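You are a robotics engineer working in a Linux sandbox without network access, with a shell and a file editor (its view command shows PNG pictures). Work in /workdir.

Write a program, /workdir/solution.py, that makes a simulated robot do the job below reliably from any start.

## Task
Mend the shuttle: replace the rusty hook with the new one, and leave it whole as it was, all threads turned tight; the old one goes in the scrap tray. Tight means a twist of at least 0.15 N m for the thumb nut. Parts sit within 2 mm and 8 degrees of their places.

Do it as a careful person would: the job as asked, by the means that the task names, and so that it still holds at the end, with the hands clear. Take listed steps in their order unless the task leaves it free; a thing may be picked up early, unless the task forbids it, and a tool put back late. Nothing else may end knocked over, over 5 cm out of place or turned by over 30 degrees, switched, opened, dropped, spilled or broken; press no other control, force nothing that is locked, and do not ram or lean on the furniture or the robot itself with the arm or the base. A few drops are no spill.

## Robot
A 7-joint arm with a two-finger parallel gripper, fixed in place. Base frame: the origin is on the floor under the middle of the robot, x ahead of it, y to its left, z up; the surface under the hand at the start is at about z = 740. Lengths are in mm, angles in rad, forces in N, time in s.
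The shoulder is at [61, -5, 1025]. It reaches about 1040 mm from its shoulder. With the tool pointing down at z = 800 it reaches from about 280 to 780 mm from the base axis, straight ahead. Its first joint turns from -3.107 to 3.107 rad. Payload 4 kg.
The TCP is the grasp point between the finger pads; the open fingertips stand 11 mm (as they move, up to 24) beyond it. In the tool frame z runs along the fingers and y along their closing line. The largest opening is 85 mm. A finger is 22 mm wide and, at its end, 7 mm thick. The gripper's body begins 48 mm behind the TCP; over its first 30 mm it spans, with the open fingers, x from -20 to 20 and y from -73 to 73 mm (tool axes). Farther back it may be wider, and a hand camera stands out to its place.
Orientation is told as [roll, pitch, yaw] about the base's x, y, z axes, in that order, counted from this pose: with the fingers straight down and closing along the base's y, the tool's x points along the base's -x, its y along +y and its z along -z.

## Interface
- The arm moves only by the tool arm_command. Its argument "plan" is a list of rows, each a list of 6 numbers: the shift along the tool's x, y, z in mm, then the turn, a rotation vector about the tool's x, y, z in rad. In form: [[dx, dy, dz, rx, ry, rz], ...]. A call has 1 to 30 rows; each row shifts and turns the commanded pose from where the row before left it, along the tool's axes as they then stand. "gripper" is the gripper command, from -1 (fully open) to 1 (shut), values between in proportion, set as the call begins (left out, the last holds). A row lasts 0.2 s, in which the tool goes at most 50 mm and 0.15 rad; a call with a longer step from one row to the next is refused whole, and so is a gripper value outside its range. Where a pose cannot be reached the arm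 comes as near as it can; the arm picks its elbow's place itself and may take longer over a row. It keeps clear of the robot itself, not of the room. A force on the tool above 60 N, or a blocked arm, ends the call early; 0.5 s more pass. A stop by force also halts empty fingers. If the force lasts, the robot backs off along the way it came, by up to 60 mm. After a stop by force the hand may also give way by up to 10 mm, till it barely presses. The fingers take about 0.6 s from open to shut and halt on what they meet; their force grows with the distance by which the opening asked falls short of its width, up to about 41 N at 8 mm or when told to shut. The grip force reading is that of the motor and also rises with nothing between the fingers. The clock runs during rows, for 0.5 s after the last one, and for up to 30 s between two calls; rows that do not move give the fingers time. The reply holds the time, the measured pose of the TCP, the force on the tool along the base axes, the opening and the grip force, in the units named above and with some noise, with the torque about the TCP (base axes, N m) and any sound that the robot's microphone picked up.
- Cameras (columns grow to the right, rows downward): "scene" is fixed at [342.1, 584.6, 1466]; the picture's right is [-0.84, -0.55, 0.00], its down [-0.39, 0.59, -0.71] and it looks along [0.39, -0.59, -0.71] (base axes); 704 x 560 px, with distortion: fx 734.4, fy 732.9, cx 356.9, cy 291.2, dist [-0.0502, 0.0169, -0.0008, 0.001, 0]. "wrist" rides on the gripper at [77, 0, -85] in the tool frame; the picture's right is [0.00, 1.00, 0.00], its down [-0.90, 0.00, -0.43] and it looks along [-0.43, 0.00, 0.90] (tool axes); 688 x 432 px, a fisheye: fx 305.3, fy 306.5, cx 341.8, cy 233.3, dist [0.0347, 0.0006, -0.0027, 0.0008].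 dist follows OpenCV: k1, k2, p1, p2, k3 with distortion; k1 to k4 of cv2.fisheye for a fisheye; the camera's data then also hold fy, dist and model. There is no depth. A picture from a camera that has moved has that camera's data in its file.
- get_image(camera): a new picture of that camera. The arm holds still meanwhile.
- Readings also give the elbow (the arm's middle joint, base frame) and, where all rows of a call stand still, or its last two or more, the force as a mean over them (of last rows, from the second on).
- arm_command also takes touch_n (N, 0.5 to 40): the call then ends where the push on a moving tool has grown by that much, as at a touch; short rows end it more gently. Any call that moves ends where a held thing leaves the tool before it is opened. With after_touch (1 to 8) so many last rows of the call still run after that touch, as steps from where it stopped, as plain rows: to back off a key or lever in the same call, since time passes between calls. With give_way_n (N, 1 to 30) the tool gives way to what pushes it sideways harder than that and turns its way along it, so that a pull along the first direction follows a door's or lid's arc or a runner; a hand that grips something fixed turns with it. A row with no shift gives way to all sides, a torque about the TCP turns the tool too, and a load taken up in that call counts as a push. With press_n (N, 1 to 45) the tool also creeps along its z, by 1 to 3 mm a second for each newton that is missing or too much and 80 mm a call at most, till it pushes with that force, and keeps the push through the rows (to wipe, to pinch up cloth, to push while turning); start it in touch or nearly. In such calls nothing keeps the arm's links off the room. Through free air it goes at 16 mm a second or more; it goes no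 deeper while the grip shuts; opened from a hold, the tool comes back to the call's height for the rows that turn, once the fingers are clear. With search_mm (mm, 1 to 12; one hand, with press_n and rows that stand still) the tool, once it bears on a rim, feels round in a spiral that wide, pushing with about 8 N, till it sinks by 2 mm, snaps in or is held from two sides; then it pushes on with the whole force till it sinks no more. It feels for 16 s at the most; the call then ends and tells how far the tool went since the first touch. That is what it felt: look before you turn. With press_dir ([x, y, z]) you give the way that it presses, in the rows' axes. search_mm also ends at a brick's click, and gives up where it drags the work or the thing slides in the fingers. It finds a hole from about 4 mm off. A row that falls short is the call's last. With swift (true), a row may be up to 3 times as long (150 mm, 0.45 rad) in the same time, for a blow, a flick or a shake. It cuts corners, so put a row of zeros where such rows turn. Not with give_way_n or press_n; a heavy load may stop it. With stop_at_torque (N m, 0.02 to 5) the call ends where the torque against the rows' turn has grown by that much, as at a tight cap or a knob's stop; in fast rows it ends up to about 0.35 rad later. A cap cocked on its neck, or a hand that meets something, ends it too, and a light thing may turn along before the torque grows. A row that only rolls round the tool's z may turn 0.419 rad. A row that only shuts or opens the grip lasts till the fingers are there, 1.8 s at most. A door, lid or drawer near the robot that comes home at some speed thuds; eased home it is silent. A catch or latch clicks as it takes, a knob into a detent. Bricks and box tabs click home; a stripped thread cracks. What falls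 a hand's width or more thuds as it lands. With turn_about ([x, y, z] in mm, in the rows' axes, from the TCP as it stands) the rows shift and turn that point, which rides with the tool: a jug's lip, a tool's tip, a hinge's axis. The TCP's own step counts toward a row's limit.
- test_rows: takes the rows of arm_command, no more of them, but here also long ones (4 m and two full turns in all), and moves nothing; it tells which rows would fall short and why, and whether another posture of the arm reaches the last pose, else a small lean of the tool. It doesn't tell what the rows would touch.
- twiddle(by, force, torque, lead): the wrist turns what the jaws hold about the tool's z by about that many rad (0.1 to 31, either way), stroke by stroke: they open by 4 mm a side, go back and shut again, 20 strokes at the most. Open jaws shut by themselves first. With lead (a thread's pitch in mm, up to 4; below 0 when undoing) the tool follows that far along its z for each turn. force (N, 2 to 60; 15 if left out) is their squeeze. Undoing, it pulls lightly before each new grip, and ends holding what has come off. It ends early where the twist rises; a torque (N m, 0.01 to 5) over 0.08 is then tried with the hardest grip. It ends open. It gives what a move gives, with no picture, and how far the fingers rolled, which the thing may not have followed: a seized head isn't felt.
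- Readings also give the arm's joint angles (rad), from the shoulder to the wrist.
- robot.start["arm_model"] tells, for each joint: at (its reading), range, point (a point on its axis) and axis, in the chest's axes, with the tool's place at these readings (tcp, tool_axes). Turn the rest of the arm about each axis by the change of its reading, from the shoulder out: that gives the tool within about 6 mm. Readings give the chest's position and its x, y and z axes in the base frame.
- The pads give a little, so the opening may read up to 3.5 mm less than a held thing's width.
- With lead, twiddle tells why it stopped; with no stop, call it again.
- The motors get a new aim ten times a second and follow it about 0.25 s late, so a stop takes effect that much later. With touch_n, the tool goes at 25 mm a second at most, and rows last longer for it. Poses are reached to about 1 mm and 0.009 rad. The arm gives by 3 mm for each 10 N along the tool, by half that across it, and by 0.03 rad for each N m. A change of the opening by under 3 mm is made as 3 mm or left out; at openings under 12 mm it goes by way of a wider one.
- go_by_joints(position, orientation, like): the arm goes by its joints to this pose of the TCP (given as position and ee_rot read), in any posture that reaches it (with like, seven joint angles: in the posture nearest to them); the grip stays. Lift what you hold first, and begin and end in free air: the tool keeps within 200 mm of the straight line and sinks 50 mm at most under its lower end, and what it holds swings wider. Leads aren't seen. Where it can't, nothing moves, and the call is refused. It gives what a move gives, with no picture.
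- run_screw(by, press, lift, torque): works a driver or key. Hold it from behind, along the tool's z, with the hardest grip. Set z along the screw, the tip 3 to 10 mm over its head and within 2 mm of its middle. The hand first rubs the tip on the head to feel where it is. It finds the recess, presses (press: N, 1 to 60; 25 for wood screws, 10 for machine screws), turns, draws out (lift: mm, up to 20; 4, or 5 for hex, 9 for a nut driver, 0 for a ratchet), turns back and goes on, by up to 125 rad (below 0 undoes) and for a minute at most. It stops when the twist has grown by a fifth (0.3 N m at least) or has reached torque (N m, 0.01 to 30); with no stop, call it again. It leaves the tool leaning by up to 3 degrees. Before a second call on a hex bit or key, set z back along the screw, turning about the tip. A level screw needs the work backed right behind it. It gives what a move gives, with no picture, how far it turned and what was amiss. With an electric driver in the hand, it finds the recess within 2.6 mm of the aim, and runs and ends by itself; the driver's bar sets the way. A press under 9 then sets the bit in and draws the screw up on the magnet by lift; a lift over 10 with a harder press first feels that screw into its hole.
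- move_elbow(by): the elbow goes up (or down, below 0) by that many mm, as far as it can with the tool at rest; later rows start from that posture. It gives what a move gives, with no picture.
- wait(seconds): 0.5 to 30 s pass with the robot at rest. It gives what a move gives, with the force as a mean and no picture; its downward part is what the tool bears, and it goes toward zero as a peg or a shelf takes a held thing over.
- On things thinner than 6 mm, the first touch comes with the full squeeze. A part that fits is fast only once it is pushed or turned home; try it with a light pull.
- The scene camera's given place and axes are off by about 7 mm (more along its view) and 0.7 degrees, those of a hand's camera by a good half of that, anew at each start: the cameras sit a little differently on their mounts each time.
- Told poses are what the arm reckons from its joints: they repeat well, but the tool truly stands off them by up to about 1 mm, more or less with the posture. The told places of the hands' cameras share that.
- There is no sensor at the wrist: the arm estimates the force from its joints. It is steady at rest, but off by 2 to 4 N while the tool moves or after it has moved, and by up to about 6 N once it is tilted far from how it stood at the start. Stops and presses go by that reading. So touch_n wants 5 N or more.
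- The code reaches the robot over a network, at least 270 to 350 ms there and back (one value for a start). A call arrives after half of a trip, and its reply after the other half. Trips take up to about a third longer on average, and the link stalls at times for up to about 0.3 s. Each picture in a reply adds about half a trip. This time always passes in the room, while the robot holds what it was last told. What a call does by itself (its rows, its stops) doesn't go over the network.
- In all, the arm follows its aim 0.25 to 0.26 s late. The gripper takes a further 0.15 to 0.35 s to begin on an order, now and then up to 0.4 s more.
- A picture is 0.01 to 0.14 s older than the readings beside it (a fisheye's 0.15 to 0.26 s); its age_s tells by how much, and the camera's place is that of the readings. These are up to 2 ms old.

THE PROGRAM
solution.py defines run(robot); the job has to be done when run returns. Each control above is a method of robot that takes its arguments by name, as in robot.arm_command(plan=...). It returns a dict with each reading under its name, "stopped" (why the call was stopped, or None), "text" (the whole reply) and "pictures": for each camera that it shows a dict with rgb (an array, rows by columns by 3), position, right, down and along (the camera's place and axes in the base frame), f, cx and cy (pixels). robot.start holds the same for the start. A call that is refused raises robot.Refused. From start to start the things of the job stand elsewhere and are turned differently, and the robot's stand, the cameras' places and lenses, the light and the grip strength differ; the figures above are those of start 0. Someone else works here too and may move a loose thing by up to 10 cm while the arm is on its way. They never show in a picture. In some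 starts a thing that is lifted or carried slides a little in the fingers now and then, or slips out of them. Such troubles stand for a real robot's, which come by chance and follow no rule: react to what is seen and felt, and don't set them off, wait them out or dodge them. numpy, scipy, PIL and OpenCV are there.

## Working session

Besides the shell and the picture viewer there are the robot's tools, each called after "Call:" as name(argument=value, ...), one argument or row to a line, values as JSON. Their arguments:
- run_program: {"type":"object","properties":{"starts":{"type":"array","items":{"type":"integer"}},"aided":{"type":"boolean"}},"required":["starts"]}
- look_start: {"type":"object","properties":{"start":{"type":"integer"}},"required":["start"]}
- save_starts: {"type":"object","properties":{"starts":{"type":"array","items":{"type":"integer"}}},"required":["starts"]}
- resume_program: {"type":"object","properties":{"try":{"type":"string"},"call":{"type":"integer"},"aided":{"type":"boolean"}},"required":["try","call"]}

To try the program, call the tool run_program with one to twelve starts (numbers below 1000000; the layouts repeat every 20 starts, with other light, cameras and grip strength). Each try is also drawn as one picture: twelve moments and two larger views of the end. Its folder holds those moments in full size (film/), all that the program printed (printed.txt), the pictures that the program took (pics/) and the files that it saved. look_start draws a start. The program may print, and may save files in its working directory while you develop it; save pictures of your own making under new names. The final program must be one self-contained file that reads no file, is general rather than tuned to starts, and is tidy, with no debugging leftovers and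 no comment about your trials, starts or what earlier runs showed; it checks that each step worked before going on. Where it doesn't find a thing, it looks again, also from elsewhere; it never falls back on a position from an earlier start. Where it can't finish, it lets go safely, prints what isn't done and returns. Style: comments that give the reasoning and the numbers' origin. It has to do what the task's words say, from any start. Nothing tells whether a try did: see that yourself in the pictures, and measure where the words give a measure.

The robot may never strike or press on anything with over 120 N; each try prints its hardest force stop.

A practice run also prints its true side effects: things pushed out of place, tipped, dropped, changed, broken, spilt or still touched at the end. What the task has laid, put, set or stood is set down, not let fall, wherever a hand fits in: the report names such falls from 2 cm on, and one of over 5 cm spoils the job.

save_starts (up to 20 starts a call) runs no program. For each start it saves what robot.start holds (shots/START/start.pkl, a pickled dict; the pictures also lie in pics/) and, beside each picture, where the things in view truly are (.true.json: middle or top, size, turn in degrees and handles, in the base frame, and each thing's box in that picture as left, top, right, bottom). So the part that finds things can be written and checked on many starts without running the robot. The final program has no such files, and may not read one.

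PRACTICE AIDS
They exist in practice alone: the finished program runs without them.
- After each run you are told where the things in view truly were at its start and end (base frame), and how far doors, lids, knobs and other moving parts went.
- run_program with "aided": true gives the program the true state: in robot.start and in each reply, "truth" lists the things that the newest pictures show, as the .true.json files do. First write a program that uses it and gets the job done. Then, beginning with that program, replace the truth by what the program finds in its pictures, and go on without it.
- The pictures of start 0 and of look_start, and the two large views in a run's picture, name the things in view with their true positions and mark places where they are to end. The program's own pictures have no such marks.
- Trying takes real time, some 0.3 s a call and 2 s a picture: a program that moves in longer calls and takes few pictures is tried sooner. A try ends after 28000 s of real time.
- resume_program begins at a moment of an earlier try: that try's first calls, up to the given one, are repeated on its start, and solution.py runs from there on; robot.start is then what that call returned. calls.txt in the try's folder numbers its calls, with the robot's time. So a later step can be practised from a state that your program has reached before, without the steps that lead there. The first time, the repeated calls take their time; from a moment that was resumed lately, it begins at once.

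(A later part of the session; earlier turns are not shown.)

```bash
cd /workdir; cat dev/src/e_job.py
```

```text
# ---------------------------------------------------------------- the job

@dataclass(eq=False)
class Part:
    name: str
    shape: Shape
    seat: np.ndarray    # its place in the race's frame
    grip: tuple         # the TCP in the part's frame: the tips end 3 mm or so over what is below
    width: float        # between the pads
    height: float
    meets: float        # how far above its seat it first meets pin, stud or rim
    leeway: float       # how far round from square the fingers may take it
    warmth: tuple       # range of its colour, see Job.warmth
    pose: np.ndarray = None


STEEL, BRASS, RUST = (-9, 0.35), (0.15, 9), (0.35, 9)
MAT_OVER_TABLE = 13.0
LEVELS = (0, -MAT_OVER_TABLE, 7, 15, 28, 38)    # mat, table, stand or tray, plate, the race's seats
LOOK_HEIGHT, LOOK_BACK = 88.0, 35.0     # from here the tips clear the race and hide little
SURVEY = [(640, 30), (520, 30), (560, 260), (560, -200), (400, 30)]
SEEN = 0.5                              # things that are there match by 0.6 to 0.95

# Free ground beside and before the race, in its frame. The far side may be out of reach.
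MAT_SPOTS = [(-5, 120), (-58, 120), (-58, -112), (-58, -205), (-58, -260), (-5, -215), (45, 120),
             (45, -112), (-5, -270), (90, 120), (90, -112)]
TABLE_SPOTS = [(-142, 0), (-142, -150), (-142, 150), (-210, 0), (-210, -150), (-210, 150)]

SWING = 2.7             # of the wrist, whose last joint ends at 3.05 either way
PITCH = 0.8             # of the studs' thread
THREAD = 5.0            # a nut runs on this much of it, and rests loose that far above its seat
TIGHT = 0.3             # N m, twice what is asked


class Job:
    def __init__(self, robot):
        self.arm = Arm(robot)
        self.holder = Part("bobbin holder", HOLDER, TOP_SEAT, (0, 0, 31.5), 24.4, 16, 13, 0.5, STEEL)
        self.nuts = [Part("thumb nut", NUT, seat, (0, 0, 27), 24, 14, 9, 1.6, BRASS) for seat in NUT_SEATS]
        # The cover tapers out of a grip across its body, so it is taken by its two lugs.
        self.cover = Part("race cover", COVER, TOP_SEAT, (23.5, 0, 30.8), 14.7, 15, 14, 0, None)
        self.bobbin = Part("bobbin", BOBBIN, TOP_SEAT, (0, 0, 27.5), 20.4, 12, 11, 1.6, STEEL)
        # The hooks are taken by the pin.
        self.rusty_hook = Part("rusty hook", HOOK, HOOK_SEAT, (0, 0, 32), 5.2, 17, 6, 1.0, RUST)
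        self.new_hook = Part("new hook", HOOK, HOOK_SEAT, (0, 0, 32), 5.2, 17, 6, 1.0, STEEL)
        self.tray = Part("scrap tray", TRAY, None, None, None, 22, None, None, None)
        self.seated = [self.holder, *self.nuts, self.cover, self.bobbin, self.rusty_hook]
        self.things = [*self.seated, self.new_hook, self.tray]
        self.race = None
        self.mat_colour = None
        self.held = None    # the part in the hand
        self.hold = None    # its pose in the hand frame

    @property
    def mat(self):
        return self.race[2, 3]

    # ------------------------------------------------------------ finding things

    def look(self, at, height=LOOK_HEIGHT, yaw=None):
        """Take a picture of a place from above, with the fingers a little short of it."""
        yaw = yaw_of(self.race) if yaw is None else yaw
        hand = frame(*at[:2, 3], self.mat + height, yaw) @ frame(-LOOK_BACK)
        while not reaches(hand):
            hand[:2, 3] *= 0.99
        self.travel(hand)
        return self.arm.view()

    def travel(self, hand):
        """Go up and over with the empty hand."""
        rise = self.mat + LOOK_HEIGHT - self.arm.aim[2, 3]
        self.arm.move(*([raised(self.arm.aim, rise)] if rise > 3 else []), hand)

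    def find_race(self):
        """Survey the table for the race, which stands at about the table's height of 740."""
        for x, y in SURVEY:
            self.arm.unfold((x, y, 1010))
            race = see_race(self.arm.view(), frame(x, y, 750), 320)
            if race is not None:
                return race
        raise Trouble("the shuttle race is nowhere to be seen")

    def set_up(self):
        """Find the race, learn the camera's error on it, and find the new hook and the tray."""
        self.race = self.find_race()
        # Turning the hand shows the camera's shift, other heights its tilt, side steps its twist.
        views, poses = [], []
        for side, height, turn in ((90, 170, 0), (0, 150, 1.5), (0, 105, 1.5), (0, 105, 0),
                                   (0, 105, -1.5), (0, 150, -1.5), (-90, 170, 0)):
            view = self.look(self.race @ frame(0, side), height, yaw_of(self.race) + turn)
            pose = see_race(view, self.race, 110, turn=30)
            if pose is not None:
                views.append(view)
                poses.append(pose)
                self.race = poses[0]
        if len(views) < 5:
            raise Trouble("the race could not be seen from all round")
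        camera = self.arm.camera
        race = calibrate(camera, views, poses)
        if np.median([view.match(WHOLE_RACE, race) for view in views]) < 0.4:
            raise Trouble("the race does not look as expected")
        self.race = max((race, race @ frame(yaw=np.pi)),
                        key=lambda pose: sum(view.match(HOLDER_ARM, pose @ TOP_SEAT) for view in views))
        # A touch on a nut gives the true height, which the pictures leave open.
        error = self.feel_top(self.nuts[0], doubt=20)
        self.race = raised(self.race, error)
        camera.error[2] += error
        ground = np.vstack([line((-70, -100), (70, -100), 0, 5), line((-70, 100), (70, 100), 0, 5)])
        self.mat_colour = views[-1].colour(carried(self.race, ground[:, :3]))
        for part in self.seated:
            part.pose = self.race @ part.seat
        for thing in (self.new_hook, self.tray):
            sightings = [pose for view in (views[0], views[-1])
                         for pose in self.spot(thing, view, view.hand, 220)]
            thing.pose = sightings[0] if sightings else None
            if thing.pose is None:
                self.find(thing)

    def feel_top(self, nut, doubt):
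        """Touch a nut with the shut fingertips; gives how far it stands above its seat."""
        hand = raised(self.race @ nut.seat, nut.height + tip_length(0))
        self.travel(raised(hand, doubt))
        self.arm.grip(0)
        error = self.arm.feel(raised(hand, -doubt)) - doubt
        self.arm.move(raised(self.arm.aim, 15))
        return error

    def warmth(self, view, part, pose):
        """How much redder than the grey mat a part's top is: the log of red over blue."""
        face = part.shape.features[0][:, :3] * [0.75, 0.75, 1]
        red, _, blue = (view.colour(carried(pose, face)) + 8) / (self.mat_colour + 8)
        return np.log(red / blue)

    def passes(self, part, view, pose, need=SEEN):
        """Whether this is the part: by its edges, its colour, and not being its twin."""
        twins = [other for other in self.things if other is not part and other.shape is part.shape
                 and other.pose is not None and apart(other.pose, pose) < 8]
        return (not twins and view.match(part.shape, pose) > need
                and (part.warmth is None or part.warmth[0] < self.warmth(view, part, pose) < part.warmth[1]))

    def spot(self, part, view, near, within, need=SEEN):
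        """Where a view shows the part, best first, on any of the levels that it may lie on."""
        yaws = [0.0] if part.shape.round else np.radians(range(-180, 180, 5))
        poses = [fit([view], part.shape, guess, rise=1) for rise in LEVELS for guess in
                 view.guesses(part.shape, frame(*near[:2, 3], self.mat + rise), within, yaws, 4)]
        return sorted((pose for pose in poses if self.passes(part, view, pose, need)),
                      key=lambda pose: -view.match(part.shape, pose))

    def look_for(self, part, near):
        """Look closely at a place for the part; gives the view if it is there or near by."""
        for _ in range(2):
            view = self.look(near, LOOK_HEIGHT + 40 * (part is self.tray))
            pose = fit([view], part.shape, near)
            if not self.passes(part, view, pose, need=SEEN - 0.1):
                pose = next(iter(self.spot(part, view, near, 110)), None)
            if pose is None:
                return None
            part.pose = pose
            if apart(pose, near) < 25:
                return view
            near = pose
        return None

    def find(self, part):
        """Look where the part was last, and then over the whole bench from higher up."""
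        view = part.pose is not None and self.look_for(part, part.pose)
        places = [self.race @ frame(x, y) for x in (0, -150, 110, -300) for y in (0, -170, 170, -340, 340)]
        if part.pose is not None:
            places.sort(key=lambda place: apart(place, part.pose))
        for place in places:
            if view:
                break
            for pose in self.spot(part, self.look(place, 170), place, 150, need=0.35)[:2]:
                view = view or self.look_for(part, pose)
        if not view:
            raise Trouble(f"the {part.name} is nowhere to be seen")
        return view

    def check_race(self, view):
        """Follow the race if it has been moved; gives whether it stood where it was."""
        pose = fit([view], RACE, self.race)
        if view.match(RACE, pose) > 0.3 and apart(pose, self.race) < 2:
            return True
        view = self.look(self.race, 150)
        yaws = yaw_of(self.race) + np.radians(range(-90, 90, 3))
        poses = [fit([view], RACE, guess) for guess in view.guesses(RACE, self.race, 130, yaws, 4)]
        pose = max([self.race, *poses], key=lambda pose: view.match(RACE, pose))
        if view.match(RACE, pose) < 0.4:
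            raise Trouble("the shuttle race is out of sight")
        for part in self.seated:
            part.pose = pose @ inv(self.race) @ part.pose
        self.race = pose
        return False

    # ------------------------------------------------------------ taking, carrying, setting down

    def room(self, points, but):
        """The least distance of these points from the race and the loose things, but for one."""
        boxes = [(self.race, RACE.box)] + [(thing.pose, thing.shape.box) for thing in self.things
                                           if thing is not but and thing.pose is not None]
        return min(norm(np.maximum(abs(carried(inv(pose), points)[:, :2]) - box, 0), axis=1).min()
                   for pose, box in boxes)

    def grips(self, part):
        """Hand poses for taking a part, the one with most room for the fingers first."""
        pose = frame(*place_of(part.pose), yaw_of(self.race)) if part.shape.round else part.pose
        hands = [pose @ frame(*part.grip, turn) for turn in (0, 0.5, -0.5, 1, -1, 1.55, -1.55)
                 if abs(turn) <= part.leeway]
        if part not in self.seated:
            fingers = rectangle(11, part.width / 2 + 14, 0, 0, 4)[:, :3]
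            hands.sort(key=lambda hand: -min(self.room(carried(hand, fingers), part), 4))
        return [self.leaned(hand) for hand in hands]

    @staticmethod
    def leaned(hand):
        """Lean the hand about its tips' lower edge as far as a distant grip needs it."""
        tips = frame(-11, 0, -tip_length(20))
        for lean in np.radians(range(0, 35, 3)):
            for way in (-1, 1):
                pose = raised(hand @ tips @ frame(pitch=way * lean) @ inv(tips), (way > 0) * 22 * np.sin(lean))
                if reaches(raised(pose, 25)):
                    return pose
        raise Trouble("it lies out of reach")

    def pick(self, part):
        """Find a part and shut the fingers on it."""
        blocked = 0
        for _ in range(6):
            self.arm.grip(part.width + 12)
            first = self.find(part)
            hands = self.grips(part)
            above = raised(hands[blocked % len(hands)], part.height + 6)
            self.travel(raised(above, max(0, self.mat + LOOK_HEIGHT - above[2, 3])))
            self.arm.feel(above, step=5)
            # A last look: it may have been moved meanwhile, and two views give its height.
            second = self.arm.view()
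            pose = fit([first, second], part.shape, part.pose, rise=0.3 if part in self.seated else 3)
            if min(view.match(part.shape, pose) for view in (first, second)) < 0.3:
                continue
            part.pose = self.on_ground(pose)
            hand = self.grips(part)[blocked % len(hands)]
            if self.arm.feel(hand, step=3) > 2.5:
                blocked += 1
                continue
            self.arm.grip(part.width - 9)
            if abs(self.arm.opening - part.width) < 2.5:
                self.held, self.hold = part, inv(self.arm.pose) @ part.pose
                self.hold[1, 3] = 0     # the fingers centre it
                if part.shape.round:
                    self.hold = self.hold @ frame(yaw=-yaw_of(self.hold))
                self.hold = self.see_hold(self.arm.view(), sure=True)
                return
            self.arm.grip(part.width + 12)
        raise Trouble(f"the {part.name} could not be gripped")

    def on_ground(self, pose):
        """Put a pose at the height of the mat or the table, if it is that near to one."""
        for ground in (self.mat, self.mat - MAT_OVER_TABLE):
            if abs(pose[2, 3] - ground) < 2:
                return raised(pose, ground - pose[2, 3])
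        return pose

    def see_hold(self, view, sure=False):
        """The held part's pose in the hand as the view shows it; None if it is not about as it was."""
        shape, expected = self.held.shape, view.hand @ self.hold
        slack = [1.5, 0.3, 0, 0 if shape.round else 0.1, 0, 0]
        pose = settle([view], shape.edges, lambda change: expected @ frame(*change), slack, (4, 2.5, 1.5))
        if view.match(shape, pose) > 0.25 and apart(pose, expected) < 2:
            return inv(view.hand) @ pose
        return self.hold if sure else None

    def check_grip(self):
        """Note where the held part is, and whether it is still held."""
        part = self.held
        part.pose = level(self.arm.pose @ self.hold)
        if self.arm.opening < part.width - 3:
            self.held = None
            part.pose[2, 3] = self.mat
            raise Slipped(f"the {part.name} slipped from the fingers")

    def shift(self, *poses, step=20.0):
        """Move the held part through these poses."""
        try:
            self.arm.move(*[pose @ inv(self.hold) for pose in poses], step=step)
        finally:
            self.check_grip()

    def carry(self, goal):
        """Carry the held part to a pose, no higher than the things on the way need."""
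        part, start = self.held, self.arm.aim @ self.hold
        count = int(apart(start, goal) / 20) + 1
        poses = [between(start, goal, i / count) for i in range(count + 1)]
        outline = rectangle(*part.shape.box, 0, 0, 6)[:, :3]
        # The race's body with its nuts stands 51 high; nothing else is higher than 25.
        near_race = [(abs(carried(inv(self.race) @ pose, outline)[:, :2]) < (43, 76)).all(axis=1).any()
                     for pose in poses]
        poses = [raised(pose, self.mat + (56 if any(near_race[max(i - 1, 0):i + 2]) else 31) - pose[2, 3])
                 for i, pose in enumerate(poses)]
        if part in self.seated:
            self.draw_out(poses[0])
        self.shift(*poses, goal)

    def draw_out(self, goal):
        """Lift the held part off its pin or studs, gently in case it binds."""
        part = self.held
        for _ in range(4):
            short = -self.arm.feel(goal @ inv(self.hold), step=4)
            self.check_grip()
            if short < 3:
                self.seated.remove(part)
                return
        raise Trouble(f"the {part.name} does not come off")

    def set_down(self, pose):
        """Lower the held part till it stands, and let go; gives False if it meets something early."""
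        if self.arm.feel(raised(pose, -4) @ inv(self.hold)) > 4 + 8:
            self.check_grip()
            return False
        self.release()
        return True

    def release(self):
        self.check_grip()
        part, self.held = self.held, None
        self.arm.grip(part.width + 12)
        self.arm.move(raised(self.arm.aim, part.height + 6), step=10)

    def is_bare(self, view, pose, shape):
        """Whether the view shows no edges on the ground that a shape would take up."""
        dx, dy, clear = view.slopes(place_of(pose), 75, 1.0)
        x, y = np.meshgrid(np.arange(-75, 76), np.arange(-75, 76), indexing="ij")
        inside = abs(np.stack([x, y], -1) @ pose[:2, :2]) < np.add(shape.box, 6)
        return np.sum((np.sqrt((dx * dx + dy * dy).sum(2)) > 20) & clear & inside.all(2)) < 20

    def lay_aside(self):
        """Set the held part down on the nearest free spot."""
        part = self.held
        spots = [self.race @ frame(x, y, -MAT_OVER_TABLE) for x, y in TABLE_SPOTS]
        if part is not self.cover:
            spots = [self.race @ frame(x, y) for x, y in MAT_SPOTS] + spots
        outline = rectangle(*np.maximum(part.shape.box, (12, 26)), 0, 0, 4)[:, :3]
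        for spot in spots:
            if self.room(carried(spot, outline), part) < 6 or not reaches(raised(spot @ inv(self.hold), 35)):
                continue
            # Stopping short of the spot keeps the held part out of the way of the look at it.
            self.carry(raised(spot, 31) @ frame(-20 - part.shape.box[0]))
            if not self.is_bare(self.arm.view(), spot, part.shape):
                continue
            self.shift(raised(spot, 31), raised(spot, 12))
            if self.set_down(spot):
                part.pose = spot
                return
        raise Trouble(f"there is no free spot for the {part.name}")

    # ------------------------------------------------------------ fitting parts

    def seat_of(self, part):
        """A part's seat; bobbin and holder go where the hook's pin really stands."""
        seat = self.race @ part.seat
        if part in (self.bobbin, self.holder) and self.new_hook in self.seated:
            seat[:2, 3] = self.new_hook.pose[:2, 3]
        return seat

    def insert(self, part, rests=0.0):
        """Lower the held part onto its pin or studs and let go, once its height shows that it is on.

        Gives False, with the part still held, if it has slid in the fingers or will not go on.
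        """
        for _ in range(3):
            self.carry(raised(self.seat_of(part), part.meets + 4))
            view = self.arm.view()
            hold = self.see_hold(view)
            if hold is None:
                return False
            self.hold = hold
            if not self.check_race(view):
                continue
            seat = raised(self.seat_of(part), rests)
            self.shift(raised(seat, part.meets - rests + 3))
            high = self.arm.feel(raised(seat, -3) @ inv(self.hold)) - 3
            if high > 2:
                self.arm.search()
                high = (self.arm.pose @ self.hold - seat)[2, 3]
            self.check_grip()
            if high < 2:
                self.release()
                self.seated.append(part)
                part.pose = seat
                return True
            self.shift(raised(self.arm.aim @ self.hold, part.meets + 4 - high), step=4)
        return False

    def sits(self, part):
        """Whether a close look shows the part in its seat, well within 2 mm and 8 degrees."""
        seat = self.race @ part.seat
        view = self.look(seat)
        pose = fit([view], part.shape, self.seat_of(part))
        if not self.passes(part, view, pose, need=0.35):
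            return False
        part.pose = pose
        askew = 0 if part.shape.round else abs(wrap(yaw_of(pose) - yaw_of(seat)))
        return apart(pose, seat) < 1.7 and askew < np.radians(5)

    def spin(self, nut, angle):
        """Turn a nut by long strokes of the wrist, anticlockwise for angles above 0.

        The arm follows the thread up or down by itself.
        """
        way, swung = np.sign(angle), 0.0
        middle = -self.arm.wrist_angle
        while way * angle > 0.5:
            self.arm.grip(nut.width + 10)
            self.arm.roll(middle - way * SWING - swung)
            swung = middle - way * SWING
            self.arm.grip(nut.width - 9)
            before, stroke = self.arm.pose, way * min(2 * SWING, abs(angle))
            stopped = self.arm.roll(stroke, stop_at_torque=1.0 if way > 0 else TIGHT)
            swung += way * ((way * yaw_of(inv(before) @ self.arm.pose) + 0.3) % (2 * np.pi) - 0.3)
            angle = 0 if stopped else angle - stroke
        self.arm.grip(nut.width + 10)
        self.arm.roll(-swung)
        self.arm.aim[2, 3] = self.arm.pose[2, 3]

    def unscrew(self, nut):
        """Run a gripped nut off its stud and hold it."""
        self.held = None
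        self.spin(nut, THREAD / PITCH * 2 * np.pi + 4)
        nut.pose = raised(self.race @ nut.seat, THREAD)
        self.pick(nut)

    def screw_down(self, nut):
        """Run a nut that rests on its stud down and tighten it; gives whether it is down and tight."""
        hand = raised(self.race @ nut.seat, THREAD) @ frame(*nut.grip)
        self.arm.feel(hand, step=3)
        self.spin(nut, 6 - THREAD / PITCH * 2 * np.pi)
        for _ in range(3):
            stopped = self.arm.control("twiddle", by=12, force=15, lead=PITCH, torque=TIGHT)
            if stopped:
                break
        self.arm.move(raised(self.arm.aim, 22), step=10)
        nut.pose = self.race @ nut.seat
        return bool(stopped) and self.feel_top(nut, doubt=10) < 2

    # ------------------------------------------------------------ the steps

    def persist(self, attempt, part):
        """Repeat an attempt till it has worked; a part that slips is found and taken again."""
        for _ in range(8):
            try:
                if attempt(part):
                    return
            except Slipped as slip:
                print(f"{slip}; looking for it")
        raise Trouble(f"repeated attempts with the {part.name} failed")

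    def take_off(self, part):
        self.pick(part)
        if part in self.nuts and part in self.seated:
            self.unscrew(part)
        self.lay_aside()
        return True

    def scrap(self, hook):
        self.find(self.tray)
        self.pick(hook)
        # The tray's floor is 4 up. A spot a little toward the robot is within reach.
        toward = (SHOULDER - place_of(self.tray.pose)) * [1, 1, 0]
        spot = frame(*place_of(self.tray.pose) + 12 * toward / norm(toward) + [0, 0, 4], yaw_of(self.race))
        self.carry(raised(spot, 27))
        view = self.arm.view()
        if view.match(TRAY, fit([view], TRAY, self.tray.pose)) < 0.25 or not self.set_down(spot):
            self.lay_aside()
            return False
        return True

    def put_on(self, part):
        self.pick(part)
        if not self.insert(part, rests=THREAD if part in self.nuts else 0):
            self.lay_aside()
            return False
        return self.screw_down(part) if part in self.nuts else self.sits(part)

    def steps(self):
        """The leaflet's order is hook, bobbin, cover, nuts, holder; stripping goes backward."""
        return ([(f"take off the {part.name}", self.take_off, part)
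                 for part in (self.holder, *self.nuts, self.cover, self.bobbin)]
                + [("lay the rusty hook in the scrap tray", self.scrap, self.rusty_hook)]
                + [(f"fit the {part.name}", self.put_on, part)
                   for part in (self.new_hook, self.bobbin, self.cover, *self.nuts, self.holder)])

    def withdraw(self):
        """Set down whatever is still held and take the hand clear."""
        if self.held is not None:
            self.arm.feel(raised(self.arm.aim, -80))
            self.arm.grip(self.held.width + 12)
        self.arm.follow(self.arm.path([raised(self.arm.aim, 60), frame(-60, 0, 140) @ self.arm.aim], 25))


def run(robot):
    job = Job(robot)
    left = job.steps()
    try:
        job.set_up()
        while left:
            job.persist(*left[0][1:])
            left.pop(0)
        print("The shuttle is mended.")
    except (Trouble, robot.Refused) as trouble:
        print(f"Stopped: {trouble}. Not done: {'; '.join(words for words, _, _ in left)}.")
    job.withdraw()
```

Call:
resume_program(
  try="013_start0",
  call=219,
  aided=true,
)

```text
start 0: the program ran to its end; ended at 1075 s after 134 calls; force stops 0; side effects: none; picture: runs/014_start0/film.png
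truly, at the start (base frame, mm): new hook middle [704.0, -95.0, 770.0], turned -90.0 degrees; race cover middle [708.0, 55.0, 792.0], turned -90.0 degrees; bobbin holder middle [715.0, 55.0, 793.0], turned -90.0 degrees; thumb nut middle [708.0, 105.0, 797.0], turned -90.0 degrees; thumb nut middle [708.0, 5.0, 797.0], turned -90.0 degrees; rusty hook middle [712.0, 55.0, 788.0], turned -90.0 degrees; scrap top [710.0, 280.0, 757.0], turned -90.0 degrees; shuttle race middle [708.0, 55.0, 776.0], turned -90.0 degrees
truly, at the end (base frame, mm): new hook middle [713.0, 55.0, 788.0], turned -90.0 degrees; race cover middle [709.0, 55.0, 792.0], turned -90.0 degrees; bobbin holder middle [715.0, 55.0, 793.0], turned -91.0 degrees; thumb nut middle [708.0, 105.0, 797.0], turned 164.0 degrees; thumb nut middle [708.0, 5.0, 797.0], turned 165.0 degrees; rusty hook middle [703.0, 276.0, 766.0], turned -90.0 degrees; scrap top [710.0, 280.0, 757.0], turned -90.0 degrees; shuttle race middle [708.0, 55.0, 776.0], turned -90.0 degrees; shuttle repair board middle [770.0, 55.0, 750.0], turned -90.0 degrees; scrap tray middle [710.0, 280.0, 764.0], turned -90.0 degrees; shuttle leaflet middle [1041.0, 50.0, 873.0], turned -90.0 degrees
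The shuttle is mended.
```

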